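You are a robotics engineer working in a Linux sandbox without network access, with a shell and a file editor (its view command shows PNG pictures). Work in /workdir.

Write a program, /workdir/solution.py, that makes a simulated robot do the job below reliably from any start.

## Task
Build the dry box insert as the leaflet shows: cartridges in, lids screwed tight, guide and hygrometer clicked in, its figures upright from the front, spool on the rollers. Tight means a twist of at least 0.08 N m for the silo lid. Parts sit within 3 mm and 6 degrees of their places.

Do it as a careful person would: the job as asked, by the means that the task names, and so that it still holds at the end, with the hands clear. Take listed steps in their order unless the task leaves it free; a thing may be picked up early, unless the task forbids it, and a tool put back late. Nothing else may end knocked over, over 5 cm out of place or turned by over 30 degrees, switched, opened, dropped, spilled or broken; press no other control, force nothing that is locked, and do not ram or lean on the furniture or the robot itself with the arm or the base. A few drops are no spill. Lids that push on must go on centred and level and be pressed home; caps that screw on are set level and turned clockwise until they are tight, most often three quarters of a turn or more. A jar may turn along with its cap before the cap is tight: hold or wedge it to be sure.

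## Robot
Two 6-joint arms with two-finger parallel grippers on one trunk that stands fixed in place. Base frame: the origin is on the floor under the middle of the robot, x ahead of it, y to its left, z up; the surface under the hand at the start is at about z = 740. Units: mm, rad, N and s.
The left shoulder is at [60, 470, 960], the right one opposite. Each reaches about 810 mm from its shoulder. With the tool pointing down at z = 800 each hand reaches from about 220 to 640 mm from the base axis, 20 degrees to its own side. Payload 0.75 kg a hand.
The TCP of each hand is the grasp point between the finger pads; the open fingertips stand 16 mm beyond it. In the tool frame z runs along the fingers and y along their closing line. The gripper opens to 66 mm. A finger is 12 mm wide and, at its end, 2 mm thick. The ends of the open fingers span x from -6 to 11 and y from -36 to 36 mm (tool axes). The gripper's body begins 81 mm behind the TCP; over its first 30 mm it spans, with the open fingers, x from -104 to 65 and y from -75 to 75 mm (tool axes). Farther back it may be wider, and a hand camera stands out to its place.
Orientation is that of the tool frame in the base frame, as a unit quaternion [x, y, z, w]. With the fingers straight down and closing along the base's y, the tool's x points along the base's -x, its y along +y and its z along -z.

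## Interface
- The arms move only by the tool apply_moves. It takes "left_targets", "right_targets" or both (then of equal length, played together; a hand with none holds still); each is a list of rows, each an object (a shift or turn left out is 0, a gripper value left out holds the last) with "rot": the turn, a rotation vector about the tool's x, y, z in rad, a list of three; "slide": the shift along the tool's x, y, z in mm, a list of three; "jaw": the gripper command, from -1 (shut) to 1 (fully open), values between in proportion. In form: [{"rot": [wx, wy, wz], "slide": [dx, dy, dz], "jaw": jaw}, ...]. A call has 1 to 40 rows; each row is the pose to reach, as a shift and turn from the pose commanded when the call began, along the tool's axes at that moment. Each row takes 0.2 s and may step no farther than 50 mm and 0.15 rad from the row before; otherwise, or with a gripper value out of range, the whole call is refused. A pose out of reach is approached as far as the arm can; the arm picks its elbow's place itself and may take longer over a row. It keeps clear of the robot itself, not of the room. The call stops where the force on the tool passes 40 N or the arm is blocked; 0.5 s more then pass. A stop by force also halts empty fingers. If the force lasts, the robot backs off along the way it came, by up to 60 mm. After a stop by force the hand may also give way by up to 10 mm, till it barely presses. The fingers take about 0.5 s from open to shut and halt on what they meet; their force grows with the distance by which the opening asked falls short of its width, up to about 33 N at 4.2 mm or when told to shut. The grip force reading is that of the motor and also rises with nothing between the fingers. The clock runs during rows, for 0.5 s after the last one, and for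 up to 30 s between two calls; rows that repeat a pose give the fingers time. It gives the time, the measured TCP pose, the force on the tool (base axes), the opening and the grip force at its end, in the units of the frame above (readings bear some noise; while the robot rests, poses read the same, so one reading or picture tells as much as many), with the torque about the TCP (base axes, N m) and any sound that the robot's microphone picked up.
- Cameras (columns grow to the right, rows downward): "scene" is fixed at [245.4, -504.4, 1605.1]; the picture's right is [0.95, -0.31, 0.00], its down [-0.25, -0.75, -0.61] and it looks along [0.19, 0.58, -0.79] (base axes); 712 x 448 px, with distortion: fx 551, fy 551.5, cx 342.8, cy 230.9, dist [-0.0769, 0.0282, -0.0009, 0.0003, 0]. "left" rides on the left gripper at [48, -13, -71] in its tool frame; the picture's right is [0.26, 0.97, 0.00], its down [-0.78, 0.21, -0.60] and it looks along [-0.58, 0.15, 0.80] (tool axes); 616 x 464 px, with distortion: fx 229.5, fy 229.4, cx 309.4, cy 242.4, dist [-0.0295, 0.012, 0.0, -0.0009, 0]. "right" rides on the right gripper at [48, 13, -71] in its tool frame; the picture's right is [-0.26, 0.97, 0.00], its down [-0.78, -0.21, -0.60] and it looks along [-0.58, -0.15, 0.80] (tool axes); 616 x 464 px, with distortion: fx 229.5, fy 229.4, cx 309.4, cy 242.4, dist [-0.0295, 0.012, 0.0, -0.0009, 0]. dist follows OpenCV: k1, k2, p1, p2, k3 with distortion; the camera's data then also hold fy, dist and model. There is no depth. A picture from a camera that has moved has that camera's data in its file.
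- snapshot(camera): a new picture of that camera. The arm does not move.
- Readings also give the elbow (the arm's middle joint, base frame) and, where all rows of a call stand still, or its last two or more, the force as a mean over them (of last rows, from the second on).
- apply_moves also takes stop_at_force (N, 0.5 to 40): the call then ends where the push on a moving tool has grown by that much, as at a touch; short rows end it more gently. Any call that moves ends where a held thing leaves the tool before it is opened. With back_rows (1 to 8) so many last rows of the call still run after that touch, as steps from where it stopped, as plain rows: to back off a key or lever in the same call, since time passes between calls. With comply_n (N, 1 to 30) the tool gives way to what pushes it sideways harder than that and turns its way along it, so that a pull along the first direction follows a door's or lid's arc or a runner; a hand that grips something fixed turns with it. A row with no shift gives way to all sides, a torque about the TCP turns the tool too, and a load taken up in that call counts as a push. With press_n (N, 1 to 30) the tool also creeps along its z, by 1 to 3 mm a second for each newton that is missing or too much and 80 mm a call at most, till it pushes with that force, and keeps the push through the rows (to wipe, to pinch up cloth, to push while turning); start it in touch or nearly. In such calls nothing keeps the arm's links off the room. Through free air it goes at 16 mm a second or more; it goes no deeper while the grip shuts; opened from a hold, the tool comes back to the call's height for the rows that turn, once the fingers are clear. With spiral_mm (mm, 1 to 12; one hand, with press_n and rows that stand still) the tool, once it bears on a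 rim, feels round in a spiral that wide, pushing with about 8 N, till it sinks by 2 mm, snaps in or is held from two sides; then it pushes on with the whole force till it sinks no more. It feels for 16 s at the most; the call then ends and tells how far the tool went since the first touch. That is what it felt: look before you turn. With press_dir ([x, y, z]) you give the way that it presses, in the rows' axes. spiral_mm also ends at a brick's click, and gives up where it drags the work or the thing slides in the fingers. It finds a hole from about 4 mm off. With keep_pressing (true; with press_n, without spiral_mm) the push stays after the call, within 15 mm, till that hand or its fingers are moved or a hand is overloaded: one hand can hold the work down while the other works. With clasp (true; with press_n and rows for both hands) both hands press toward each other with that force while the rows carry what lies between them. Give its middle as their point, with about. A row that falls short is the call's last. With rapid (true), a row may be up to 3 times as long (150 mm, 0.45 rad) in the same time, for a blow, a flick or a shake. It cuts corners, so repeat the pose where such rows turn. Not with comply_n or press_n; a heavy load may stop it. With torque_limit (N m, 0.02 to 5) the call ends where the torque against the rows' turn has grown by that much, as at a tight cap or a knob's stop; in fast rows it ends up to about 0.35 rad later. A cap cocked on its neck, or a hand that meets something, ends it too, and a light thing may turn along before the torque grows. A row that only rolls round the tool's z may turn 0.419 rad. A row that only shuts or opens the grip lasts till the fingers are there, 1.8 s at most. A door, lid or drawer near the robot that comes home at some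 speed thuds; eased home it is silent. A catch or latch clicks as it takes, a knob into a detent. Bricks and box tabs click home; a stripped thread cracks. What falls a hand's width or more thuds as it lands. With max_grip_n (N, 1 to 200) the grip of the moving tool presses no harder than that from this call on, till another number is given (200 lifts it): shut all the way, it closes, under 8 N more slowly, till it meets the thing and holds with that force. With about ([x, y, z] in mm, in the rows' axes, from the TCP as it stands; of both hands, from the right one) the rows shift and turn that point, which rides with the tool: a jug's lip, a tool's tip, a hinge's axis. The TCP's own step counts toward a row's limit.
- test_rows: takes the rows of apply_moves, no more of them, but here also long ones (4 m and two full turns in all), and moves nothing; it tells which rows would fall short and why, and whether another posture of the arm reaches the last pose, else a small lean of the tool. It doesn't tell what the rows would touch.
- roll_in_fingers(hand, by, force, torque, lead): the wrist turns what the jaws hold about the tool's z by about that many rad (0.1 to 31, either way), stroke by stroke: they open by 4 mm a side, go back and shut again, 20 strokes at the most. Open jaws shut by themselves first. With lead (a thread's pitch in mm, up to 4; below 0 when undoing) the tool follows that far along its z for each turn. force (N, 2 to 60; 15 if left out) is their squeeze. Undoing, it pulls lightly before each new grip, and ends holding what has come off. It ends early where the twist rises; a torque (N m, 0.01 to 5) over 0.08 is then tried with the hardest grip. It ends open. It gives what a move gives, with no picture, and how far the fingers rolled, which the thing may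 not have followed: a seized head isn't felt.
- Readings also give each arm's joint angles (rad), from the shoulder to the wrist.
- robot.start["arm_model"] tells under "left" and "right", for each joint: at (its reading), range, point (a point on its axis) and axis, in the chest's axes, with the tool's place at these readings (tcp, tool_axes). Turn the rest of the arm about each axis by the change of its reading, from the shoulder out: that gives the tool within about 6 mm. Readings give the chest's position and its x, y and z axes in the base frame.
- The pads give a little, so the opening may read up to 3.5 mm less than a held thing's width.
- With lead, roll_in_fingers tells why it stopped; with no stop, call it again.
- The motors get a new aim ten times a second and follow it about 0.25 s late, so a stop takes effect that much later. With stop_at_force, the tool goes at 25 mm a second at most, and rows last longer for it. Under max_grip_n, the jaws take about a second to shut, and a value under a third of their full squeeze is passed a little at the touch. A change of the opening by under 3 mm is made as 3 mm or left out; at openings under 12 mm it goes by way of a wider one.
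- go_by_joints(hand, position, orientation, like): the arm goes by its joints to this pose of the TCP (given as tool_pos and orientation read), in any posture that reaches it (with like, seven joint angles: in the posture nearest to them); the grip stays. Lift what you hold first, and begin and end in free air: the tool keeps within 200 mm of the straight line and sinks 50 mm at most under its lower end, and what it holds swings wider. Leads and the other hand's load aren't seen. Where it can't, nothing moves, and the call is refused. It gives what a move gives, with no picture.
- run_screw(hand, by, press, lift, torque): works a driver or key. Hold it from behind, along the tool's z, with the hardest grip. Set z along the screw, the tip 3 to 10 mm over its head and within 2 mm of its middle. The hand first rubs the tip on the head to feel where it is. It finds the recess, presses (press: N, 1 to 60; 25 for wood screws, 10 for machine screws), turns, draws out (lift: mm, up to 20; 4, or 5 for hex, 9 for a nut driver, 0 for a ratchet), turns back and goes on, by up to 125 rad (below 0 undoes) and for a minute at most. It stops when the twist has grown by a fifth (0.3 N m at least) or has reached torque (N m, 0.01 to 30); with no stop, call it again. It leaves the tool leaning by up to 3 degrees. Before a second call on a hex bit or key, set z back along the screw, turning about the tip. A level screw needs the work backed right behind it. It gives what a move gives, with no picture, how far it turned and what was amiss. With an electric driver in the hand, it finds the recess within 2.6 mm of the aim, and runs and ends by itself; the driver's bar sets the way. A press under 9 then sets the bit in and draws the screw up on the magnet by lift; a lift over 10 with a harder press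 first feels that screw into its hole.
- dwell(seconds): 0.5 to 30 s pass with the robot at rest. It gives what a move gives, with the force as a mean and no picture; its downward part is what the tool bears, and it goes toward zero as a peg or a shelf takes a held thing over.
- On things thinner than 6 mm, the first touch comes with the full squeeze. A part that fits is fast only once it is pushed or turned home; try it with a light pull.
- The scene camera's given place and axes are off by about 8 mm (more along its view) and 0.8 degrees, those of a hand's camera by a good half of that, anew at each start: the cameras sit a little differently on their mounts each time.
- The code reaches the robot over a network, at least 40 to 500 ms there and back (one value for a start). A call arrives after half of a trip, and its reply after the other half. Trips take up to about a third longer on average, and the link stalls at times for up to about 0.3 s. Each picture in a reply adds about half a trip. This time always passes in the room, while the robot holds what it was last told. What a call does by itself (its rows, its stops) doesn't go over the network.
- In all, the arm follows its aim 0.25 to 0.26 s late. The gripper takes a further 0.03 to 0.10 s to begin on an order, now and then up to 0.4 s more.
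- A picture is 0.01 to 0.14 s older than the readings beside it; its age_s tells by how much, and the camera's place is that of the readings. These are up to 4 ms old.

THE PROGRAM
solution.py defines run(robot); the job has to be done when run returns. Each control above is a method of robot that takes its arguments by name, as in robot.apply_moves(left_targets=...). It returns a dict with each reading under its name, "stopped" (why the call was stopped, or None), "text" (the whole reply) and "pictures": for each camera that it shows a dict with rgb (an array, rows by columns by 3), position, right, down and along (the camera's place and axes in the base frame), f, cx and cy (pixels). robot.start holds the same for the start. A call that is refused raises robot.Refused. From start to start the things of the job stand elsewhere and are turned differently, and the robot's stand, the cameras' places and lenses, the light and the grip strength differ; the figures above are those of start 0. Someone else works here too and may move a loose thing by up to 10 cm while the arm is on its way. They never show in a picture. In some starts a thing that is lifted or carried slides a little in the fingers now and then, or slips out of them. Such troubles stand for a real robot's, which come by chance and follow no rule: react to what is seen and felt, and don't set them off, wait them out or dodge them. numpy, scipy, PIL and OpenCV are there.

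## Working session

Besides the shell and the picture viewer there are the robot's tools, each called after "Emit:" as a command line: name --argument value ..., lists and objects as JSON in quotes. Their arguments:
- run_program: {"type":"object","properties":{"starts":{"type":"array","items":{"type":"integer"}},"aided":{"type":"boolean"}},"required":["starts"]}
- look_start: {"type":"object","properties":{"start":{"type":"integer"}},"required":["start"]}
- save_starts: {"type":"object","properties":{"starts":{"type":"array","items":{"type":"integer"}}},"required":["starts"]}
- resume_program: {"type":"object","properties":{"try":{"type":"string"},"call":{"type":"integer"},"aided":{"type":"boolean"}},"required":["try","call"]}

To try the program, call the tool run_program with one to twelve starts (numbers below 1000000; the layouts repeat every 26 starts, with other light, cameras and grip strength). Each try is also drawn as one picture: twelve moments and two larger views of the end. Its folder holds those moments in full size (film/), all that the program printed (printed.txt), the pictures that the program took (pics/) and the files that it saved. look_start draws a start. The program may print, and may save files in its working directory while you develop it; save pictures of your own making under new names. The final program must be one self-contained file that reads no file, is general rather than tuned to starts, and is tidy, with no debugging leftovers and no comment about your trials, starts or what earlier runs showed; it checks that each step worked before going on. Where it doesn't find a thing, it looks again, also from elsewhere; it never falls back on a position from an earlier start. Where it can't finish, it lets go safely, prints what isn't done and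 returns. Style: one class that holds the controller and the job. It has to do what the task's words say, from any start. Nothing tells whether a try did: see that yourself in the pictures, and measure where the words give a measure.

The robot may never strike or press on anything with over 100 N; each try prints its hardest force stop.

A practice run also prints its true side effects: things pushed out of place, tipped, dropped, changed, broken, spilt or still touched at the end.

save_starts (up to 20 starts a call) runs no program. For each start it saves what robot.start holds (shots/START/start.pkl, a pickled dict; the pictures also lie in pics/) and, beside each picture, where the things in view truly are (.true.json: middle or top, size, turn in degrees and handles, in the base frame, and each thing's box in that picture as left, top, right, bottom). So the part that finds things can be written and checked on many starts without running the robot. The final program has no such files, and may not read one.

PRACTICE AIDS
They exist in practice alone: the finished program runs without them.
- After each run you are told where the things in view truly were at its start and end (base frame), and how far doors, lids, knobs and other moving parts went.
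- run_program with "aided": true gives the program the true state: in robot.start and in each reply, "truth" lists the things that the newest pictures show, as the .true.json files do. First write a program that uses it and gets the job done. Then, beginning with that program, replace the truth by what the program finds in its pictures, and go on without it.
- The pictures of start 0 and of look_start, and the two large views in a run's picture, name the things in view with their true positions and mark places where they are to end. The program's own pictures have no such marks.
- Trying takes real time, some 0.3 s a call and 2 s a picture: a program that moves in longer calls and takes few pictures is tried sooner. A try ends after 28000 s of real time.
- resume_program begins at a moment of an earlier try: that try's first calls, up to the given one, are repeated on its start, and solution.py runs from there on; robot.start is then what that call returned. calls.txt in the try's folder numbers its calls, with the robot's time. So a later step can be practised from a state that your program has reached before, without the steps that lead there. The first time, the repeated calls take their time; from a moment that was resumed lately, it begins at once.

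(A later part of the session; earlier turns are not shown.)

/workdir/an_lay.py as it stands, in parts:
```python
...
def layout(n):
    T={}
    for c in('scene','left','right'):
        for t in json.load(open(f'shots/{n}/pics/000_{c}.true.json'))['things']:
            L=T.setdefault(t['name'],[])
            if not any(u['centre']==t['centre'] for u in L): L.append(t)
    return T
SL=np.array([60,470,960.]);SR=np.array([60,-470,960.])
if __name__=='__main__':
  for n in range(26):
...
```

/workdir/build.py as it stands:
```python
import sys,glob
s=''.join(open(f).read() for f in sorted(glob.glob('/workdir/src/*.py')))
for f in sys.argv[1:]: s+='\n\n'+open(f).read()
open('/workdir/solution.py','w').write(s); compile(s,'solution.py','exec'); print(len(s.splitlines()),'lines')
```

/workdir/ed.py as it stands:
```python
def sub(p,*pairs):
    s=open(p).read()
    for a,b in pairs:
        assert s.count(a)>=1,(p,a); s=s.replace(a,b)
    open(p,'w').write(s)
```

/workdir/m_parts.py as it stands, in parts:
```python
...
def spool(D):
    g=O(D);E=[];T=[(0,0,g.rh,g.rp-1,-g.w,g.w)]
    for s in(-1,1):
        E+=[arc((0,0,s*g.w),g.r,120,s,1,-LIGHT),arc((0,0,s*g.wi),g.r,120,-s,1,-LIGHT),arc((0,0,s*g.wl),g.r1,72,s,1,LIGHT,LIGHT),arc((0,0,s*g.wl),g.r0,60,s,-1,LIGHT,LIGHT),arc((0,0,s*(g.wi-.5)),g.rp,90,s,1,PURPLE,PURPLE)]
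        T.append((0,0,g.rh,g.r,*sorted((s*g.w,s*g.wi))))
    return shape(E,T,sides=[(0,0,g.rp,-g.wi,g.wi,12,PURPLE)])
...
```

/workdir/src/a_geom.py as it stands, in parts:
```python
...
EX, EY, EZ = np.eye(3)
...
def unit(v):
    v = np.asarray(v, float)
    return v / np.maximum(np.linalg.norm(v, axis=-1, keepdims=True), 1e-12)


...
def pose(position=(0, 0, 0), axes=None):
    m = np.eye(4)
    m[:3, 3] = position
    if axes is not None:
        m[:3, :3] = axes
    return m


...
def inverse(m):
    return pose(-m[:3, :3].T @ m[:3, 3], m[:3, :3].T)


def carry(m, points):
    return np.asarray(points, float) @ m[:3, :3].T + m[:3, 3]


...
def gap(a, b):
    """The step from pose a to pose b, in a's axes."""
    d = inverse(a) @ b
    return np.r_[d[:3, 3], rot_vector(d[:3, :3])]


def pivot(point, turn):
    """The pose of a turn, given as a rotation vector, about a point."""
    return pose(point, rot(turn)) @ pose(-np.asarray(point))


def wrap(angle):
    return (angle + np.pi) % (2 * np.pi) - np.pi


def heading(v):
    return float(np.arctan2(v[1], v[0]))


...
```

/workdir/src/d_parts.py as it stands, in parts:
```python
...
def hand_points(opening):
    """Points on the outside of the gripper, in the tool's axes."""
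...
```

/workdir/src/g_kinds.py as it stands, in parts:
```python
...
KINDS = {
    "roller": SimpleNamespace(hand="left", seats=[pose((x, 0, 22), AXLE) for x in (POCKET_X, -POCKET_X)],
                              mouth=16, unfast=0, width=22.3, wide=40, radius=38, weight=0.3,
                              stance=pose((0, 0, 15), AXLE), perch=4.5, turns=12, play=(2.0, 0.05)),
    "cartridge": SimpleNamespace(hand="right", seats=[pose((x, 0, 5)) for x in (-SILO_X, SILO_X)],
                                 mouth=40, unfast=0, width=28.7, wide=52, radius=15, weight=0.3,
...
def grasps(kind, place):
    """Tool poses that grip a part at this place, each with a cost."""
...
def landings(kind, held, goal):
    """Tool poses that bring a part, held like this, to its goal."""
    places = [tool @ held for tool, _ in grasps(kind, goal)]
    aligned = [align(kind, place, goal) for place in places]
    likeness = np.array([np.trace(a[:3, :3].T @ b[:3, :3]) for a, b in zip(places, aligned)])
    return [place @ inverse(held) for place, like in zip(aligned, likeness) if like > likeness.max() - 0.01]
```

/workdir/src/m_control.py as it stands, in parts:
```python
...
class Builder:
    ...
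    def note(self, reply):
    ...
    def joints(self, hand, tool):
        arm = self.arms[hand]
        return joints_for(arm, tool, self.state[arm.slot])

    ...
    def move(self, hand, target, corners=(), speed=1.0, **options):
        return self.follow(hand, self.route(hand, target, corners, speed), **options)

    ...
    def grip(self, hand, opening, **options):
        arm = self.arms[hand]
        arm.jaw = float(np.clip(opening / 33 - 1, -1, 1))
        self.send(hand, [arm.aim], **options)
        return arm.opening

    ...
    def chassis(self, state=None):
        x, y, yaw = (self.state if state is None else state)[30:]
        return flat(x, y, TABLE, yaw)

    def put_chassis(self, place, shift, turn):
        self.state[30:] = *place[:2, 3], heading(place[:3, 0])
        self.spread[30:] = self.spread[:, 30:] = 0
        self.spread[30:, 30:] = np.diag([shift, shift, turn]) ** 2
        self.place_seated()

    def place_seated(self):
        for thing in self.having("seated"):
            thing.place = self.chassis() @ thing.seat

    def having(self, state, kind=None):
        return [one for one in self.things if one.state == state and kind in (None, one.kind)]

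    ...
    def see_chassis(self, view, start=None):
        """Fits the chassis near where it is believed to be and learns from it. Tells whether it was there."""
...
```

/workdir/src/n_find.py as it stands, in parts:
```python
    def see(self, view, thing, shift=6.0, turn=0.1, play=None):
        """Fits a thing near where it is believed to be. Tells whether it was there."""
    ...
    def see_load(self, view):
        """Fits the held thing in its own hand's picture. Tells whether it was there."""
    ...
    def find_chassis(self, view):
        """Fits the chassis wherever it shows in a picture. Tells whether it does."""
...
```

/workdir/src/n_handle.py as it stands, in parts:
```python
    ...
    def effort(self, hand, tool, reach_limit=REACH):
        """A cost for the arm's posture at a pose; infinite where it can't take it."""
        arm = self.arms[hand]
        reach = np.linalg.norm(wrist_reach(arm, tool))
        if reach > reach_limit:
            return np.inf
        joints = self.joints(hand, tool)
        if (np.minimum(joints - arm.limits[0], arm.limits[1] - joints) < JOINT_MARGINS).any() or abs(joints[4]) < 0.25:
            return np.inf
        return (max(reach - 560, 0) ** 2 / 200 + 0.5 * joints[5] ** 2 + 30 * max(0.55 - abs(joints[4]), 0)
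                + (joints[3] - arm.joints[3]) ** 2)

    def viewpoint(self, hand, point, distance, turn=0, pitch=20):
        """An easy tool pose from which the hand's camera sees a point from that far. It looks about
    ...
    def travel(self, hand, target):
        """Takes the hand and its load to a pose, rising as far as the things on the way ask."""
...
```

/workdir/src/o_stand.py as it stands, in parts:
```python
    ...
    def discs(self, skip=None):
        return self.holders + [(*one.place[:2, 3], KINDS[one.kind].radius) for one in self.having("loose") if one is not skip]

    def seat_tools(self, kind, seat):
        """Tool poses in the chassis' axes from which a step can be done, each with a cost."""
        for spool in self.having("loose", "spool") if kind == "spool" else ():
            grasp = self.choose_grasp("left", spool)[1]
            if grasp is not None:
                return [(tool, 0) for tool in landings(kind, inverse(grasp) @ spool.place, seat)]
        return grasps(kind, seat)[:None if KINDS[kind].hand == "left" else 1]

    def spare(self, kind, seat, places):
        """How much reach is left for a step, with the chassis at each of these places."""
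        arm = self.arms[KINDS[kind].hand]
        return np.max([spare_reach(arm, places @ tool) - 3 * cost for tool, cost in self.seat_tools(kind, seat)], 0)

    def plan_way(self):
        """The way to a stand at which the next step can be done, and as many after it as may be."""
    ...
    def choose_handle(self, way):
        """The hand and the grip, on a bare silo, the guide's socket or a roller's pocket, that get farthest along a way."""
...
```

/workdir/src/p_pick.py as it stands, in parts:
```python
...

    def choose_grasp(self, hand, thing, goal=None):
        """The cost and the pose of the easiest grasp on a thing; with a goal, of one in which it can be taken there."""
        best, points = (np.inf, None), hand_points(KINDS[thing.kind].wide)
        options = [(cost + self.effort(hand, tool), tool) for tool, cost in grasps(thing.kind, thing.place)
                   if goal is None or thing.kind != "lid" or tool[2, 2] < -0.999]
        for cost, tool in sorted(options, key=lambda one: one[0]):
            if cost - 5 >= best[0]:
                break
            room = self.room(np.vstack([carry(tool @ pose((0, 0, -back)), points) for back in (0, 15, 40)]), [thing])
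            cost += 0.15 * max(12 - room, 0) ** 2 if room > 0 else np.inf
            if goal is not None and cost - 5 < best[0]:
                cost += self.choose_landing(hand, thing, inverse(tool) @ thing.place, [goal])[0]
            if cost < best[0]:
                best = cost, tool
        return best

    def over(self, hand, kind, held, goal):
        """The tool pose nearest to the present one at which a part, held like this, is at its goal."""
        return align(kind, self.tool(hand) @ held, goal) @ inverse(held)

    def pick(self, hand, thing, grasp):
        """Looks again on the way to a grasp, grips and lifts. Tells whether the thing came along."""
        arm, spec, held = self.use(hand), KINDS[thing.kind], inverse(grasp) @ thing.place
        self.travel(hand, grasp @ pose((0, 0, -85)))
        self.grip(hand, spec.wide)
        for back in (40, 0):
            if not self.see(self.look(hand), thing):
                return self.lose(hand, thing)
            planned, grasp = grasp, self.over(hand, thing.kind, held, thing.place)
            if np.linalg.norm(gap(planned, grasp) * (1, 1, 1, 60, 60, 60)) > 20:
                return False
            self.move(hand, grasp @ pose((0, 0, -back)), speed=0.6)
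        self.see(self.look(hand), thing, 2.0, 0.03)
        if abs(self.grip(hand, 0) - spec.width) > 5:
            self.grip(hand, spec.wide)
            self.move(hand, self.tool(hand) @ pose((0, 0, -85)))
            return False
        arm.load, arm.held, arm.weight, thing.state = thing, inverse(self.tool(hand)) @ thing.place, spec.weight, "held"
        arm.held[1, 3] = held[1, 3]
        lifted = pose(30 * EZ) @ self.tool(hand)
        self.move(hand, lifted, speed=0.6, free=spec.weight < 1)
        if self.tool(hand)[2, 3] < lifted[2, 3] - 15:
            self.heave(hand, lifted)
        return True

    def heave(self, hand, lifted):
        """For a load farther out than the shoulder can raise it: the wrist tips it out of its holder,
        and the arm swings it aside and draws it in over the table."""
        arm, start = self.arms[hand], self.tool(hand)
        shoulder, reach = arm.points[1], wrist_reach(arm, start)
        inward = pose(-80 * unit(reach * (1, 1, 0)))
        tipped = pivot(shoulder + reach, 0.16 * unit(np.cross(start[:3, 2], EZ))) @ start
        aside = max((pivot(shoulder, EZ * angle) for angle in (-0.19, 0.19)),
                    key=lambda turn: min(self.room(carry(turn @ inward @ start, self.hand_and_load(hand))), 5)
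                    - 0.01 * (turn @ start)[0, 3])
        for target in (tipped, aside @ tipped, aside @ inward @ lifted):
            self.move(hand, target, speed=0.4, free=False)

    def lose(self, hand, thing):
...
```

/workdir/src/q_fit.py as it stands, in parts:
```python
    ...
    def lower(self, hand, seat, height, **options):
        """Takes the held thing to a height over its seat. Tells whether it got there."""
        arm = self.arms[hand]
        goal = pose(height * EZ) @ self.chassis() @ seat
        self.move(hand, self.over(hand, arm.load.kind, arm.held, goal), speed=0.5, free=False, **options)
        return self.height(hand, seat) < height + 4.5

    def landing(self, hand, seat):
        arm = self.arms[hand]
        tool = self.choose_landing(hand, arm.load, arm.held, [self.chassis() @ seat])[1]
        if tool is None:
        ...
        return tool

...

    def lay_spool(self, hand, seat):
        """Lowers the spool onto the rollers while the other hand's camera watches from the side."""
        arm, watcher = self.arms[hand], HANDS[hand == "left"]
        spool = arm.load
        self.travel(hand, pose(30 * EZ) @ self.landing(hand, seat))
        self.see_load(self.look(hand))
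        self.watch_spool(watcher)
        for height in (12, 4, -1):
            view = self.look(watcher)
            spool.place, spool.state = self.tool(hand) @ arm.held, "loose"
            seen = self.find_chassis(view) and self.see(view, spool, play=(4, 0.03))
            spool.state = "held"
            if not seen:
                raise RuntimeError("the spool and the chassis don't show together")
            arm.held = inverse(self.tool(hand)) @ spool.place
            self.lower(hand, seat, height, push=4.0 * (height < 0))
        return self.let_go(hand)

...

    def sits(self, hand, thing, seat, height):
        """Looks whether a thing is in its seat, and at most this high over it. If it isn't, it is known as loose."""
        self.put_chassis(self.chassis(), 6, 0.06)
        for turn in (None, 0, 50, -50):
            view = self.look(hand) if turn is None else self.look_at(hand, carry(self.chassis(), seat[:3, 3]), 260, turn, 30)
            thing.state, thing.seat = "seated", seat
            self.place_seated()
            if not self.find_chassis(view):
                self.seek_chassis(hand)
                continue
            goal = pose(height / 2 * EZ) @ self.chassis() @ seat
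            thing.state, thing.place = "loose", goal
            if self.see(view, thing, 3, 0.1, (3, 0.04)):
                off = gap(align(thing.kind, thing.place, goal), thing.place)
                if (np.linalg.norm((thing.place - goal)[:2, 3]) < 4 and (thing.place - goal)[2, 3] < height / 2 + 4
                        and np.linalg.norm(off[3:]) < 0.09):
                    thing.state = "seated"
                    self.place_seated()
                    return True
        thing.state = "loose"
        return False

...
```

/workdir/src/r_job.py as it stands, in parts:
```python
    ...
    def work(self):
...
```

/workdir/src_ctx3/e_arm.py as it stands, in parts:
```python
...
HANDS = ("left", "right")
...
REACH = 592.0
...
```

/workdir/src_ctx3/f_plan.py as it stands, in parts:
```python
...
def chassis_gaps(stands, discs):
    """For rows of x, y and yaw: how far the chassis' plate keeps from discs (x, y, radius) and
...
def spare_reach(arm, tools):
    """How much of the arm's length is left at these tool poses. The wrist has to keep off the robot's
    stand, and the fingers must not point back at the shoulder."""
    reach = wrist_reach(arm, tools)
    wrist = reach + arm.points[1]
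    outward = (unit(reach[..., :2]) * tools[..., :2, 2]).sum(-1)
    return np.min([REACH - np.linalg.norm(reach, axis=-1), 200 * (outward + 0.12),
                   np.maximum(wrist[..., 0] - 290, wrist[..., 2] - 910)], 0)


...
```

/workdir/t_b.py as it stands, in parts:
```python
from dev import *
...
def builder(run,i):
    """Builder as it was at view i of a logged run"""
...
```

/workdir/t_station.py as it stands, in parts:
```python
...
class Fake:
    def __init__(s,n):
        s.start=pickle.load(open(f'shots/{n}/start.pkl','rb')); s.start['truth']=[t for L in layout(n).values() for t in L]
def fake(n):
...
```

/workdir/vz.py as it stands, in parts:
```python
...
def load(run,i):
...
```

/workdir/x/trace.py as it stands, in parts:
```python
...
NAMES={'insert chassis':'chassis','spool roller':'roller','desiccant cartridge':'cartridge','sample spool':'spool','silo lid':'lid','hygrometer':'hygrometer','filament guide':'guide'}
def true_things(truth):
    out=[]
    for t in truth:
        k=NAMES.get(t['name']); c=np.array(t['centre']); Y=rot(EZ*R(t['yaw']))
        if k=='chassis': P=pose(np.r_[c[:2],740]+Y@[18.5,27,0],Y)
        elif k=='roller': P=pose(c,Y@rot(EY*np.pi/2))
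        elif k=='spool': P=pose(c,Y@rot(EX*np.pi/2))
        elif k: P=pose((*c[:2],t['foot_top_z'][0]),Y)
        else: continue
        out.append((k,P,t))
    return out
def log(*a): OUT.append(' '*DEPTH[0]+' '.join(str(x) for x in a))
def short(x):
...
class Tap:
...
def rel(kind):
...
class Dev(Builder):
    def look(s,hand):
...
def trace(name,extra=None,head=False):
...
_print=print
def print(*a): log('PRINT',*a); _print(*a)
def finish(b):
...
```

Emit:
run_program --starts '[2,28,54,80,106]' --aided true

```text
start 2: the program ran to its end; ended at 69 s after 36 calls; force stops 0; side effects: db spool is still touched; picture: runs/020_start2/film.png
truly, at the start (base frame, mm): insert chassis middle [436.0, -102.0, 762.0], turned -96.0 degrees; spool roller middle [456.0, 213.0, 760.0], turned -33.0 degrees; spool roller middle [426.0, 167.0, 760.0], turned -33.0 degrees; desiccant cartridge middle [607.0, -178.0, 767.0], turned 163.0 degrees; desiccant cartridge middle [453.0, -361.0, 767.0], turned -25.0 degrees; sample spool middle [715.0, 94.0, 815.0], turned -102.0 degrees; silo lid middle [674.0, -225.0, 754.0], turned -124.0 degrees; silo lid middle [553.0, -416.0, 754.0], turned -48.0 degrees; hygrometer middle [680.0, -357.0, 750.0], turned -28.0 degrees; filament guide middle [484.0, 257.0, 785.0], turned -123.0 degrees; roller rest middle [452.0, 208.0, 750.0], turned -123.0 degrees; spool chock middle [715.0, 94.0, 752.0], turned -102.0 degrees
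truly, at the end (base frame, mm): insert chassis middle [436.0, -102.0, 762.0], turned -96.0 degrees; spool roller middle [456.0, 213.0, 760.0], turned -33.0 degrees; spool roller middle [426.0, 167.0, 760.0], turned -33.0 degrees; desiccant cartridge middle [607.0, -178.0, 767.0], turned 163.0 degrees; desiccant cartridge middle [453.0, -361.0, 767.0], turned -25.0 degrees; sample spool middle [591.0, 19.0, 841.0], turned -116.0 degrees; silo lid middle [674.0, -225.0, 754.0], turned -124.0 degrees; silo lid middle [553.0, -416.0, 754.0], turned -48.0 degrees; hygrometer middle [680.0, -357.0, 750.0], turned -28.0 degrees; filament guide middle [484.0, 257.0, 785.0], turned -123.0 degrees; spool chock middle [716.0, 95.0, 752.0], turned -104.0 degrees; roller rest middle [452.0, 208.0, 750.0], turned -123.0 degrees; leaflet middle [869.0, -80.0, 873.0], turned -90.0 degrees
first r 752 z 861 sh 1.167 err 92 | dwell r 751 z 862 sh 1.163 err 88 | lifts r 695 z 886 sh 0.938 err 53 | 
lag [ 5.8 34.9] end z 886

start 28: the program ran to its end; ended at 82 s after 36 calls; force stops 0; side effects: db spool is still touched; picture: runs/020_start28/film.png
truly, at the start (base frame, mm): insert chassis middle [436.0, -102.0, 762.0], turned -96.0 degrees; spool roller middle [456.0, 213.0, 760.0], turned -33.0 degrees; spool roller middle [426.0, 167.0, 760.0], turned -33.0 degrees; desiccant cartridge middle [607.0, -178.0, 767.0], turned 163.0 degrees; desiccant cartridge middle [453.0, -361.0, 767.0], turned -25.0 degrees; sample spool middle [715.0, 94.0, 815.0], turned -102.0 degrees; silo lid middle [674.0, -225.0, 754.0], turned -124.0 degrees; silo lid middle [553.0, -416.0, 754.0], turned -48.0 degrees; hygrometer middle [680.0, -357.0, 750.0], turned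 -28.0 degrees; filament guide middle [484.0, 257.0, 785.0], turned -123.0 degrees; roller rest middle [452.0, 208.0, 750.0], turned -123.0 degrees
truly, at the end (base frame, mm): insert chassis middle [436.0, -102.0, 762.0], turned -96.0 degrees; spool roller middle [456.0, 213.0, 760.0], turned -33.0 degrees; spool roller middle [426.0, 167.0, 760.0], turned -33.0 degrees; desiccant cartridge middle [607.0, -178.0, 767.0], turned 163.0 degrees; desiccant cartridge middle [453.0, -361.0, 767.0], turned -25.0 degrees; sample spool middle [591.0, 15.0, 842.0], turned -118.0 degrees; silo lid middle [674.0, -225.0, 754.0], turned -124.0 degrees; silo lid middle [553.0, -416.0, 754.0], turned -48.0 degrees; hygrometer middle [680.0, -357.0, 750.0], turned -28.0 degrees; filament guide middle [484.0, 257.0, 785.0], turned -123.0 degrees; spool chock middle [721.0, 91.0, 752.0], turned -107.0 degrees; roller rest middle [452.0, 208.0, 750.0], turned -123.0 degrees; leaflet middle [869.0, -80.0, 873.0], turned -90.0 degrees
first r 754 z 862 sh 1.161 err 97 | dwell r 754 z 862 sh 1.157 err 93 | lifts r 696 z 888 sh 0.927 err 49 | 
lag [ 5.8 34.9] end z 888

start 54: the program ran to its end; ended at 69 s after 36 calls; force stops 0; side effects: db spool is still touched; picture: runs/020_start54/film.png
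truly, at the start (base frame, mm): insert chassis middle [436.0, -102.0, 762.0], turned -96.0 degrees; spool roller middle [456.0, 213.0, 760.0], turned -33.0 degrees; spool roller middle [426.0, 167.0, 760.0], turned -33.0 degrees; desiccant cartridge middle [607.0, -178.0, 767.0], turned 163.0 degrees; desiccant cartridge middle [453.0, -361.0, 767.0], turned -25.0 degrees; sample spool middle [715.0, 94.0, 815.0], turned -102.0 degrees; silo lid middle [674.0, -225.0, 754.0], turned -124.0 degrees; silo lid middle [553.0, -416.0, 754.0], turned -48.0 degrees; hygrometer middle [680.0, -357.0, 750.0], turned -28.0 degrees; filament guide middle [484.0, 257.0, 785.0], turned -123.0 degrees; roller rest middle [452.0, 208.0, 750.0], turned -123.0 degrees
truly, at the end (base frame, mm): insert chassis middle [436.0, -102.0, 762.0], turned -96.0 degrees; spool roller middle [456.0, 213.0, 760.0], turned -33.0 degrees; spool roller middle [426.0, 167.0, 760.0], turned -33.0 degrees; desiccant cartridge middle [453.0, -361.0, 767.0], turned -25.0 degrees; sample spool middle [593.0, 21.0, 842.0], turned -116.0 degrees; silo lid middle [674.0, -225.0, 754.0], turned -124.0 degrees; silo lid middle [553.0, -416.0, 754.0], turned -48.0 degrees; hygrometer middle [680.0, -357.0, 750.0], turned -28.0 degrees; filament guide middle [484.0, 257.0, 785.0], turned -123.0 degrees; spool chock middle [715.0, 96.0, 752.0], turned -104.0 degrees; roller rest middle [452.0, 208.0, 750.0], turned -123.0 degrees; leaflet middle [869.0, -80.0, 873.0], turned -90.0 degrees
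first r 751 z 861 sh 1.165 err 89 | dwell r 751 z 862 sh 1.162 err 86 | lifts r 695 z 887 sh 0.936 err 50 | 
lag [ 7.2 35.4] end z 887

start 80: the program ran to its end; ended at 67 s after 36 calls; force stops 0; side effects: db spool is still touched; picture: runs/020_start80/film.png
truly, at the start (base frame, mm): insert chassis middle [436.0, -102.0, 762.0], turned -96.0 degrees; spool roller middle [456.0, 213.0, 760.0], turned -33.0 degrees; spool roller middle [426.0, 167.0, 760.0], turned -33.0 degrees; desiccant cartridge middle [607.0, -178.0, 767.0], turned 163.0 degrees; desiccant cartridge middle [453.0, -361.0, 767.0], turned -25.0 degrees; sample spool middle [715.0, 94.0, 815.0], turned -102.0 degrees; silo lid middle [674.0, -225.0, 754.0], turned -124.0 degrees; silo lid middle [553.0, -416.0, 754.0], turned -48.0 degrees; hygrometer middle [680.0, -357.0, 750.0], turned -28.0 degrees; filament guide middle [484.0, 257.0, 785.0], turned -123.0 degrees; roller rest middle [452.0, 208.0, 750.0], turned -123.0 degrees
truly, at the end (base frame, mm): insert chassis middle [436.0, -102.0, 762.0], turned -96.0 degrees; spool roller middle [456.0, 213.0, 760.0], turned -33.0 degrees; spool roller middle [426.0, 167.0, 760.0], turned -33.0 degrees; desiccant cartridge middle [607.0, -178.0, 767.0], turned 163.0 degrees; desiccant cartridge middle [453.0, -361.0, 767.0], turned -25.0 degrees; sample spool middle [591.0, 20.0, 840.0], turned -115.0 degrees; silo lid middle [674.0, -225.0, 754.0], turned -124.0 degrees; silo lid middle [553.0, -416.0, 754.0], turned -48.0 degrees; hygrometer middle [680.0, -357.0, 750.0], turned -28.0 degrees; filament guide middle [484.0, 257.0, 785.0], turned -123.0 degrees; spool chock middle [717.0, 95.0, 752.0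], turned -104.0 degrees; roller rest middle [452.0, 208.0, 750.0], turned -123.0 degrees; leaflet middle [869.0, -80.0, 873.0], turned -90.0 degrees
first r 752 z 862 sh 1.170 err 94 | dwell r 752 z 862 sh 1.166 err 90 | lifts r 695 z 886 sh 0.938 err 52 | 
lag [ 4.9 34.6] end z 886

start 106: the program ran to its end; ended at 66 s after 36 calls; force stops 0; side effects: db spool is still touched; picture: runs/020_start106/film.png
truly, at the start (base frame, mm): insert chassis middle [436.0, -102.0, 762.0], turned -96.0 degrees; spool roller middle [456.0, 213.0, 760.0], turned -33.0 degrees; spool roller middle [426.0, 167.0, 760.0], turned -33.0 degrees; desiccant cartridge middle [607.0, -178.0, 767.0], turned 163.0 degrees; desiccant cartridge middle [453.0, -361.0, 767.0], turned -25.0 degrees; sample spool middle [715.0, 94.0, 815.0], turned -102.0 degrees; silo lid middle [674.0, -225.0, 754.0], turned -124.0 degrees; silo lid middle [553.0, -416.0, 754.0], turned -48.0 degrees; hygrometer middle [680.0, -357.0, 750.0], turned -28.0 degrees; filament guide middle [484.0, 257.0, 785.0], turned -123.0 degrees; roller rest middle [452.0, 208.0, 750.0], turned -123.0 degrees; spool chock middle [715.0, 94.0, 752.0], turned -102.0 degrees
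truly, at the end (base frame, mm): insert chassis middle [436.0, -102.0, 762.0], turned -96.0 degrees; spool roller middle [456.0, 213.0, 760.0], turned -33.0 degrees; spool roller middle [426.0, 167.0, 760.0], turned -33.0 degrees; desiccant cartridge middle [607.0, -178.0, 767.0], turned 163.0 degrees; desiccant cartridge middle [453.0, -361.0, 767.0], turned -25.0 degrees; sample spool middle [589.0, 18.0, 841.0], turned -118.0 degrees; silo lid middle [674.0, -225.0, 754.0], turned -124.0 degrees; silo lid middle [553.0, -416.0, 754.0], turned -48.0 degrees; hygrometer middle [680.0, -357.0, 750.0], turned -28.0 degrees; filament guide middle [484.0, 257.0, 785.0], turned -123.0 degrees; spool chock middle [718.0, 94.0, 752.0], turned -107.0 degrees; roller rest middle [452.0, 208.0, 750.0], turned -123.0 degrees; leaflet middle [869.0, -80.0, 873.0], turned -90.0 degrees
first r 753 z 862 sh 1.175 err 96 | dwell r 753 z 862 sh 1.171 err 92 | lifts r 696 z 887 sh 0.941 err 53 | 
lag [ 6.2 35.1] end z 887
```

```bash
cd /workdir
python3 - <<'E'
from ed import sub
sub('src/g_kinds.py',
('''    likeness = np.array([np.trace(a[:3, :3].T @ b[:3, :3]) for a, b in zip(places, aligned)])
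    return [place @ inverse(held) for place, like in zip(aligned, likeness) if like > likeness.max() - 0.01]''',
'''    misfits = [apart(a, b) for a, b in zip(places, aligned)]
    return [place @ inverse(held) for place, misfit in zip(aligned, misfits) if misfit < min(misfits) + 4]'''))
sub('src/a_geom.py',
('def pivot(point','''def apart(a, b):
    """One figure for how far two poses are apart: about a mm for each mm or degree."""
    return np.linalg.norm(gap(a, b) * (1, 1, 1, 60, 60, 60))


def pivot(point'''))
sub('src/p_pick.py',
('np.linalg.norm(gap(planned, grasp) * (1, 1, 1, 60, 60, 60)) > 20','apart(planned, grasp) > 20'),
('''        for target in (tipped, aside @ tipped, aside @ inward @ lifted):
            self.move(hand, target, speed=0.4, free=False)
''','''        for target in (tipped, aside @ tipped):
            self.move(hand, target, speed=0.4, free=False)
        for way in (50, 75, 100, 125):
            self.move(hand, aside @ pose(way * inward) @ lifted, speed=0.3, free=False)
            self.note(self.robot.dwell(seconds=2))
            if self.tool(hand)[2, 3] > lifted[2, 3] - 12:
                return
        raise RuntimeError(f"the {arm.load.kind} doesn't rise")
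'''),
("inward = pose(-80 * unit(reach * (1, 1, 0)))","inward = -unit(reach * (1, 1, 0))"),
("carry(turn @ inward @ start,","carry(turn @ pose(80 * inward) @ start,"),
('''    def choose_grasp(self, hand, thing, goal=None):
        """The cost and the pose of the easiest grasp on a thing; with a goal, of one in which it can be taken there."""
        best, points = (np.inf, None), hand_points(KINDS[thing.kind].wide)
        options = [(cost + self.effort(hand, tool), tool) for tool, cost in grasps(thing.kind, thing.place)
                   if goal is None or thing.kind != "lid" or tool[2, 2] < -0.999]
        for cost, tool in sorted(options, key=lambda one: one[0]):
            if cost - 5 >= best[0]:
                break
            room = self.room(np.vstack([carry(tool @ pose((0, 0, -back)), points) for back in (0, 15, 40)]), [thing])
            cost += 0.15 * max(12 - room, 0) ** 2 if room > 0 else np.inf
            if goal is not None and cost - 5 < best[0]:
''','''    def open_grasps(self, hand, thing):
        """The grasps on a thing that the hand can get to, each with a cost, the cheapest first."""
        options, points = [], hand_points(KINDS[thing.kind].wide)
        for tool, cost in grasps(thing.kind, thing.place):
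            cost += self.effort(hand, tool)
            if cost < np.inf and self.effort(hand, tool @ pose((0, 0, -60)), REACH + 15) < np.inf:
                room = self.room(np.vstack([carry(tool @ pose((0, 0, -back)), points) for back in (0, 15, 40)]), [thing])
                if room > 0:
                    options.append((cost + 0.15 * max(12 - room, 0) ** 2, tool))
        return sorted(options, key=lambda one: one[0])

    def choose_grasp(self, hand, thing, goal=None):
        """The cost and the pose of the easiest grasp on a thing; with a goal, of one in which it can be taken there."""
        best = np.inf, None
        for cost, tool in self.open_grasps(hand, thing):
            if cost - 5 >= best[0] or goal is not None and thing.kind == "lid" and tool[2, 2] > -0.999:
                continue
            if goal is not None:
'''))
sub('src/o_stand.py',
('''            grasp = self.choose_grasp("left", spool)[1]
            if grasp is not None:
                return [(tool, 0) for tool in landings(kind, inverse(grasp) @ spool.place, seat)]
''','''            options = self.open_grasps("left", spool)
            if options:
                return [(tool, cost - options[0][0]) for cost, grasp in options
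                        for tool in landings(kind, inverse(grasp) @ spool.place, seat)]
'''))
sub('src/f_plan.py',
('''    """How much of the arm's length is left at these tool poses. The wrist has to keep off the robot's
    stand, and the fingers must not point back at the shoulder."""''',
'''    """How much of the arm's length is left at these tool poses; low down, the shoulder's range makes it less.
    The wrist has to keep off the robot's stand, and the fingers must not point back at the shoulder."""'''),
("np.min([REACH - np.linalg.norm(reach, axis=-1), 200","np.min([np.minimum(REACH, 630 + 0.7 * reach[..., 2]) - np.linalg.norm(reach, axis=-1), 200"))
sub('src/n_handle.py',("+ (joints[3] - arm.joints[3]) ** 2)","+ joints[3] ** 2 + (joints[3] - arm.joints[3]) ** 2)"))
E
cat > t_plan.py <<'E'
from t_b import *
from an_lay import layout
exec(open('x/trace.py').read().split('def log(')[0].split('NAMES=')[0]); NAMES={'insert chassis':'chassis','spool roller':'roller','desiccant cartridge':'cartridge','sample spool':'spool','silo lid':'lid','hygrometer':'hygrometer','filament guide':'guide'}
exec('def true_things'+open('x/trace.py').read().split('def true_things')[1].split('def log(')[0])
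def fake(n):
    b=Builder(SimpleNamespace(start=pickle.load(open(f'shots/{n}/start.pkl','rb'))))
    for k,P,t in true_things([t for L in layout(n).values() for t in L]):
        if k=='chassis': b.put_chassis(P,1,1)
        else: b.things.append(SimpleNamespace(kind=k,place=P,state='loose'))
    b.holders=[(*t.place[:2,3],48) for t in b.things if t.kind in KINDS and KINDS[t.kind].perch]
    return b
def stand(b):
    out=''
    for _ in range(6):
        way=b.plan_way()
        if len(way)<2: break
        c=b.choose_handle(way)
        if c is None: return out+' NOHANDLE'
        g=min(chassis_gaps(way[:len(c[3])],b.discs()))
        b.put_chassis(c[3][-1],1,1); out+=' |%s%.0f p%.0f %d/%d g%.0f>%d,%d,%d'%(c[0][0],c[1][0,3],np.degrees(np.arccos(-c[1][2,2])),len(c[3]),len(way),g,*b.state[30:32],np.degrees(wrap(b.state[32])))
    return out
if __name__=='__main__':
  for n in [int(a) for a in sys.argv[1:]] or range(26):
    b=fake(n); t0=time.time(); out='%d'%n+stand(b)
    while b.steps:
        kind,seat=b.steps[0]; h=KINDS[kind].hand
        if b.spare(kind,seat,b.chassis())<0: out+=stand(b)
        b.steps=b.steps[1:]; opts=sorted([(*b.choose_grasp(h,t,b.chassis()@seat),t) for t in b.having('loose',kind)],key=lambda o:o[0])
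        if not opts: out+=' %s?'%kind[0]; continue
        c,g,t=opts[0]
        if g is not None: out+=' %s%.0f'%(kind[0],c if kind=='spool' else np.degrees(np.arccos(-g[2,2])))
        else: out+=' %s:%s'%(kind[0],'stage' if b.choose_grasp(h,t)[1] is not None else 'NONE')
        t.state='seated'; t.seat=seat; b.place_seated()
    print(out,'%.0fs'%(time.time()-t0),flush=True)
E
(python3 t_plan.py $(seq 0 2 25) > v/p0.txt 2>&1 &  python3 t_plan.py $(seq 1 2 25) > v/p1.txt 2>&1; wait); sort -n v/p0.txt v/p1.txt
```

```text
0 |r96 p0 16/16 g29>375,-12,-39 r0 r20 c0 c40 l0 l0 h20 g10 s7 5s
1 |r-96 p0 8/8 g26>370,-20,-37 r0 r20 c0 c0 l0 l0 h40 g10 s7 8s
2 |r96 p0 8/8 g31>385,-33,-26 r0 r20 c0 c10 l0 l:stage h20 g10 s16 5s
3 |r99 p20 17/18 g7>400,-16,-41 |l-96 p0 2/2 g35>385,-16,-31 r0 r20 c0 c10 l0 l:stage h40 g10 s11 7s
4 |r96 p0 13/13 g19>362,-2,-39 r0 r20 c0 c20 l0 l:stage h20 g10 s7 6s
5 |r96 p0 16/16 g26>368,-28,-39 r0 r20 c0 c0 l0 l:stage h20 g10 s7 7s
6 |r96 p0 11/11 g25>377,-25,-28 r0 r20 c0 c0 l0 l0 h30 g10 s9 8s
7 |l-96 p0 4/4 g29>380,-17,-29 r0 r20 c0 c0 l0 l:stage h30 g10 s6 6s
8 |r-96 p0 12/12 g32>380,-24,-33 r0 r20 c0 c0 l0 l0 h20 g10 s7 8s
9 |l-96 p0 7/7 g21>363,-8,-39 r0 r20 c0 c0 l:stage l:stage h40 g10 s8 6s
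10 |l-98 p10 13/13 g24>370,-22,-38 r0 r20 c0 c0 l:stage l:stage h0 g10 s6 7s
11 |r96 p0 21/21 g19>359,-2,-47 r0 r20 c0 c0 l0 l0 h30 g10 |r40 p10 2/2 g27>374,-2,-36 s7 10s
12 |r96 p0 17/17 g23>380,-21,-34 r0 r20 c0 c0 l0 l0 h20 g10 s12 9s
13 |l-96 p0 13/13 g27>360,-41,-46 r0 r20 c0 c10 l0 l:stage h20 g10 |r40 p10 2/2 g27>375,-26,-36 s7 7s
14 |r-97 p10 12/12 g30>372,-16,-39 r0 r20 c0 c0 l0 l0 h30 g10 s7 8s
15 |r96 p0 17/17 g26>376,-27,-34 r0 r20 c0 c0 l0 l0 h30 g10 s11 8s
16 |r96 p0 19/19 g22>373,-32,-29 r0 r20 c0 c0 l0 l0 h30 g10 s6 8s
17 |r-97 p10 12/12 g23>387,-17,-33 r0 r20 c0 c0 l0 l:stage h40 g10 s11 7s
18 |l-96 p0 13/13 g10>384,-15,-33 r0 r20 c0 c0 l0 l0 h30 g10 s7 8s
19 |r-98 p10 13/13 g29>383,-19,-39 r0 r20 c0 c0 l0 l0 h20 g10 s9 9s
20 |r-98 p10 13/13 g22>376,-34,-26 r0 r20 c0 c0 l0 l0 h20 g10 s8 8s
21 |r-96 p0 6/6 g11>383,-32,-21 r0 r20 c0 c20 l0 l0 h30 g10 s28 7s
22 |r96 p0 7/7 g22>367,-19,-39 r0 r20 c0 c0 l0 l0 h10 g10 s7 8s
23 |r98 p10 15/15 g27>369,-20,-39 r0 r20 c0 c10 l0 l0 h20 g10 s7 8s
24 |l-40 p0 19/19 g27>382,-11,-33 r10 r20 c0 c0 l0 l:stage h30 g10 s7 7s
25 |l-98 p10 11/11 g22>377,-13,-24 r0 r20 c0 c0 l0 l:stage h20 g10 s6 7s
```

```bash
cd /workdir && cat > x/e10.py <<'E'
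class Exp(Dev):
    def where(s,w):
        t=SimpleNamespace(kind='spool',place=s.chassis()@KINDS['spool'].seats[0],state='loose'); keep=s.things; s.things=[x for x in keep if x.kind!='spool']+[t]
        v=s.look('right'); s.see_chassis(v); s.see(v,t,play=(4,.03)); s.things=keep; Q=inverse(s.chassis())@t.place
        _print(w,Q[:3,3],'ax',Q[[0,2],2]*57.3*np.sign(Q[1,2]),rel('spool')[5:22],'tool',(inverse(s.chassis())@s.tool('left'))[:3,3])
    def let_go(s,hand):
        arm=s.arms[hand]; thing=arm.load
        if thing.kind!='spool': return super().let_go(hand)
        s.where('held')
        thing.place, thing.state = s.tool(hand) @ arm.held, "loose"; arm.load, arm.weight = None, 0.0
        s.grip(hand, 56); s.where('open')
        s.move(hand, s.tool(hand)@pose((0,0,-70)), speed=0.7); s.where('away'); _print(rel('roller'))
        return thing
def run(robot):
    b=Exp(Tap(robot)); b.steps=[b.steps[i] for i in (0,1,8)]
    try: b.work()
    finally: finish(b)
E
python3 build.py x/trace.py x/e10.py
```

```text
1830 lines
```

Emit:
run_program --starts '[10,2,21,12]' --aided true

```text
start 10: the program ran to its end; ended at 212 s after 127 calls; force stops 0; side effects: none; picture: runs/021_start10/film.png
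truly, at the start (base frame, mm): insert chassis middle [528.0, -32.0, 762.0], turned -8.0 degrees; spool roller middle [411.0, 173.0, 760.0], turned 17.0 degrees; spool roller middle [440.0, 123.0, 760.0], turned 19.0 degrees; desiccant cartridge middle [489.0, -287.0, 767.0], turned -117.0 degrees; desiccant cartridge middle [415.0, -302.0, 767.0], turned -111.0 degrees; sample spool middle [624.0, 230.0, 815.0], turned -123.0 degrees; silo lid middle [638.0, -314.0, 754.0], turned -102.0 degrees; silo lid middle [691.0, -391.0, 754.0], turned -62.0 degrees; hygrometer middle [599.0, -235.0, 750.0], turned -61.0 degrees; filament guide middle [396.0, 223.0, 785.0], turned -73.0 degrees; roller rest middle [412.0, 168.0, 750.0], turned -73.0 degrees
truly, at the end (base frame, mm): insert chassis middle [411.0, -18.0, 762.0], turned -7.0 degrees; spool roller middle [472.0, 0.0, 762.0], turned -97.0 degrees; spool roller middle [392.0, 12.0, 762.0], turned -97.0 degrees; desiccant cartridge middle [489.0, -287.0, 767.0], turned -117.0 degrees; desiccant cartridge middle [415.0, -302.0, 767.0], turned -111.0 degrees; sample spool middle [432.0, 6.0, 832.0], turned 172.0 degrees; silo lid middle [638.0, -314.0, 754.0], turned -102.0 degrees; silo lid middle [691.0, -391.0, 754.0], turned -62.0 degrees; hygrometer middle [599.0, -235.0, 750.0], turned -61.0 degrees; filament guide middle [394.0, 226.0, 785.0], turned -72.0 degrees; roller rest middle [411.0, 170.0, 750.0], turned -73.0 degrees
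held [-0.5  0.6 90. ] ax [0.6 0.1] [-0.6 -0.6 92. ]  tool [ -2.7   1.3 140.4]
open [-0.6  0.8 90.1] ax [0.4 0.1] [-0.6 -0.6 92. ]  tool [ -2.    0.7 140.9]
away [-0.7  0.9 89.9] ax [0.3 0.1] [-0.6 -0.6 92. ]  tool [ -0.5  71.  139. ]
 TRUE[39.9 -1.7 22. ] y-90 t11 TRUE[-41.    0.5  22. ] y-90 t8
The insert is built.

start 2: the program ran to its end; ended at 213 s after 135 calls; force stops 0; side effects: none; picture: runs/021_start2/film.png
truly, at the start (base frame, mm): insert chassis middle [436.0, -102.0, 762.0], turned -96.0 degrees; spool roller middle [456.0, 213.0, 760.0], turned -33.0 degrees; spool roller middle [426.0, 167.0, 760.0], turned -33.0 degrees; desiccant cartridge middle [607.0, -178.0, 767.0], turned 163.0 degrees; desiccant cartridge middle [453.0, -361.0, 767.0], turned -25.0 degrees; sample spool middle [715.0, 94.0, 815.0], turned -102.0 degrees; silo lid middle [674.0, -225.0, 754.0], turned -124.0 degrees; silo lid middle [553.0, -416.0, 754.0], turned -48.0 degrees; hygrometer middle [680.0, -357.0, 750.0], turned -28.0 degrees; filament guide middle [484.0, 257.0, 785.0], turned -123.0 degrees; roller rest middle [452.0, 208.0, 750.0], turned -123.0 degrees; spool chock middle [715.0, 94.0, 752.0], turned -102.0 degrees
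truly, at the end (base frame, mm): insert chassis middle [376.0, -2.0, 762.0], turned -147.0 degrees; spool roller middle [409.0, -13.0, 762.0], turned -57.0 degrees; spool roller middle [342.0, -58.0, 762.0], turned -57.0 degrees; desiccant cartridge middle [607.0, -178.0, 767.0], turned 163.0 degrees; desiccant cartridge middle [453.0, -361.0, 767.0], turned -25.0 degrees; sample spool middle [375.0, -34.0, 832.0], turned -146.0 degrees; silo lid middle [674.0, -225.0, 754.0], turned -124.0 degrees; silo lid middle [553.0, -416.0, 754.0], turned -48.0 degrees; hygrometer middle [680.0, -357.0, 750.0], turned -28.0 degrees; filament guide middle [485.0, 258.0, 785.0], turned -123.0 degrees; roller rest middle [453.0, 209.0, 750.0], turned -123.0 degrees
held [-1.5  0.2 89.4] ax [-0.4 -0.2] [-0.2 -0.7 92. ]  tool [  4.1  -5.2 138.4]
open [-1.3  1.1 89.3] ax [-0.5 -0.7] [-0.2 -0.7 92. ]  tool [  4.3  -4.8 137.9]
away [-1.3  1.1 89.4] ax [-0.4 -0.8] [-0.2 -0.7 92. ]  tool [-10.6 -72.7 140.4]
 TRUE[-40.2   0.2  22. ] y90 t6 TRUE[40.5  1.4 22. ] y90 t12
The insert is built.

start 21: the program ran to its end; ended at 212 s after 131 calls; force stops 0; side effects: none; picture: runs/021_start21/film.png
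truly, at the start (base frame, mm): insert chassis middle [360.0, -64.0, 762.0], turned 19.0 degrees; spool roller middle [536.0, 227.0, 760.0], turned -2.0 degrees; spool roller middle [531.0, 151.0, 757.0], turned -78.0 degrees; desiccant cartridge middle [620.0, -170.0, 767.0], turned -93.0 degrees; desiccant cartridge middle [371.0, -261.0, 767.0], turned -48.0 degrees; sample spool middle [673.0, 118.0, 815.0], turned -68.0 degrees; silo lid middle [464.0, -277.0, 754.0], turned 104.0 degrees; silo lid middle [609.0, -436.0, 754.0], turned -83.0 degrees; hygrometer middle [692.0, -231.0, 750.0], turned 55.0 degrees; filament guide middle [538.0, 279.0, 785.0], turned -92.0 degrees; roller rest middle [536.0, 221.0, 750.0], turned -92.0 degrees; spool chock middle [673.0, 118.0, 752.0], turned -68.0 degrees
truly, at the end (base frame, mm): insert chassis middle [374.0, -64.0, 762.0], turned 19.0 degrees; spool roller middle [344.0, -46.0, 762.0], turned -71.0 degrees; spool roller middle [421.0, -19.0, 762.0], turned -71.0 degrees; desiccant cartridge middle [620.0, -170.0, 767.0], turned -93.0 degrees; desiccant cartridge middle [371.0, -261.0, 767.0], turned -48.0 degrees; sample spool middle [382.0, -31.0, 832.0], turned -161.0 degrees; silo lid middle [464.0, -277.0, 754.0], turned 104.0 degrees; silo lid middle [609.0, -436.0, 754.0], turned -83.0 degrees; hygrometer middle [692.0, -231.0, 750.0], turned 55.0 degrees; filament guide middle [538.0, 279.0, 785.0], turned -92.0 degrees; roller rest middle [536.0, 221.0, 750.0], turned -92.0 degrees
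held [ 0.9  0.3 89.8] ax [ 0.1 -0. ] [-0.2  1.6 92. ]  tool [  0.7   9.7 138.8]
open [ 1.1 -0.4 89.5] ax [-0.1  0.5] [-0.2  1.6 92. ]  tool [  0.8   9.6 138.7]
away [ 0.9 -0.3 90. ] ax [-0.1  0.5] [-0.2  1.6 92. ]  tool [  9.7  78.4 144.1]
 TRUE[-41.   -0.2  22. ] y-90 t8 TRUE[40.6  0.2 22. ] y-90 t7
The insert is built.

start 12: the program ran to its end; ended at 220 s after 123 calls; force stops 0; side effects: none; picture: runs/021_start12/film.png
truly, at the start (base frame, mm): insert chassis middle [536.0, -56.0, 762.0], turned 176.0 degrees; spool roller middle [400.0, 168.0, 760.0], turned 24.0 degrees; spool roller middle [422.0, 117.0, 760.0], turned 24.0 degrees; desiccant cartridge middle [565.0, -177.0, 767.0], turned -63.0 degrees; desiccant cartridge middle [443.0, -298.0, 767.0], turned 63.0 degrees; sample spool middle [612.0, 237.0, 815.0], turned -53.0 degrees; silo lid middle [539.0, -264.0, 754.0], turned 78.0 degrees; silo lid middle [625.0, -383.0, 754.0], turned -116.0 degrees; hygrometer middle [635.0, -196.0, 750.0], turned -91.0 degrees; filament guide middle [378.0, 215.0, 785.0], turned -66.0 degrees; roller rest middle [402.0, 162.0, 750.0], turned -66.0 degrees
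truly, at the end (base frame, mm): insert chassis middle [387.0, -27.0, 762.0], turned 176.0 degrees; spool roller middle [407.0, -55.0, 762.0], turned 86.0 degrees; spool roller middle [327.0, -49.0, 762.0], turned -95.0 degrees; desiccant cartridge middle [565.0, -177.0, 767.0], turned -63.0 degrees; desiccant cartridge middle [443.0, -298.0, 767.0], turned 63.0 degrees; sample spool middle [367.0, -51.0, 832.0], turned 175.0 degrees; silo lid middle [539.0, -264.0, 754.0], turned 78.0 degrees; silo lid middle [625.0, -383.0, 754.0], turned -116.0 degrees; hygrometer middle [635.0, -196.0, 750.0], turned -91.0 degrees; filament guide middle [378.0, 215.0, 785.0], turned -66.0 degrees; roller rest middle [402.0, 162.0, 750.0], turned -66.0 degrees
held [ 1.  -1.3 90.1] ax [ 0.1 -0.2] [-0.3 -0.7 92. ]  tool [ -1.8  -1.5 139.3]
open [ 1.1 -1.7 90. ] ax [0.3 0.2] [-0.2 -1.7 92. ]  tool [ -1.7  -1.7 137.6]
away [ 1.  -1.7 90. ] ax [0.4 0.2] [-0.2 -1.7 92. ]  tool [ -0.9 -71.6 137.2]
 TRUE[-40.4  -0.5  22. ] y-90 t22 TRUE[39.8 -0.9 22. ] y89 t8
The insert is built.
```

```bash
cd /workdir && python3 - <<'E'
from ed import sub
sub('src/p_pick.py',
('''        if abs(self.grip(hand, 0) - spec.width) > 5:
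            self.grip(hand, spec.wide)
            self.move(hand, self.tool(hand) @ pose((0, 0, -85)))
            return False
        arm.load, arm.held, arm.weight, thing.state = thing, inverse(self.tool(hand)) @ thing.place, spec.weight, "held"
        arm.held[1, 3] = held[1, 3]
''','''        if not self.grab(hand, thing):
            return False
        arm.held[1, 3] = held[1, 3]
'''),
('''    def heave(self''','''    def grab(self, hand, thing):
        """Shuts the fingers on a thing, or backs off if they don't meet it. Tells whether they hold it."""
        arm, spec = self.arms[hand], KINDS[thing.kind]
        if abs(self.grip(hand, 0) - spec.width) > 5:
            self.grip(hand, spec.wide)
            self.move(hand, self.tool(hand) @ pose((0, 0, -85)))
            return False
        arm.load, arm.held, arm.weight, thing.state = thing, inverse(self.tool(hand)) @ thing.place, spec.weight, "held"
        return True

    def heave(self'''))
s=open('src/q_fit.py').read(); a=s.index('    def lay_spool'); b=s.index('    def sits')
s=s[:a]+'''    def see_spool(self, hand, spool):
        view = self.look(hand)
        state, spool.state = spool.state, "loose"
        seen = self.find_chassis(view) and self.see(view, spool, play=(4, 0.03))
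        spool.state = state
        if not seen:
            raise RuntimeError("the spool and the chassis don't show together")

    def lay_spool(self, hand, seat):
        """Lays the spool on the middle of the rollers while the other hand's camera watches from the side."""
        arm, watcher = self.arms[hand], HANDS[hand == "left"]
        spool, aim, middle = arm.load, seat, carry(self.chassis(), (0, 0, 60))
        self.travel(hand, pose(30 * EZ) @ self.landing(hand, seat))
        self.see_load(self.look(hand))
        turn = wrap(2 * (self.state[32] + 2.5 - heading(middle - self.arms[watcher].points[1]))) / 2
        tool = self.viewpoint(watcher, middle, 290, np.degrees(turn))
        if tool is not None:
            self.travel(watcher, tool)
        for tries_left in (2, 1, 0):
            for height in (12, 4, -1):
                spool.place = self.tool(hand) @ arm.held
                self.see_spool(watcher, spool)
                arm.held = inverse(self.tool(hand)) @ spool.place
                self.lower(hand, aim, height, push=4.0 * (height < 0))
            self.let_go(hand)
            self.see_spool(watcher, spool)
            aside = (inverse(self.chassis()) @ spool.place)[1, 3]
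            if abs(aside) < 1.7 or not tries_left:
                break
            aim = pose(-aside / 2 * EY) @ aim
            self.move(hand, self.over(hand, "spool", arm.held, spool.place), speed=0.5)
            if not self.grab(hand, spool):
                break
        return spool

'''+s[b:]
open('src/q_fit.py','w').write(s)
E
python3 build.py x/trace.py
```

```text
1828 lines
```

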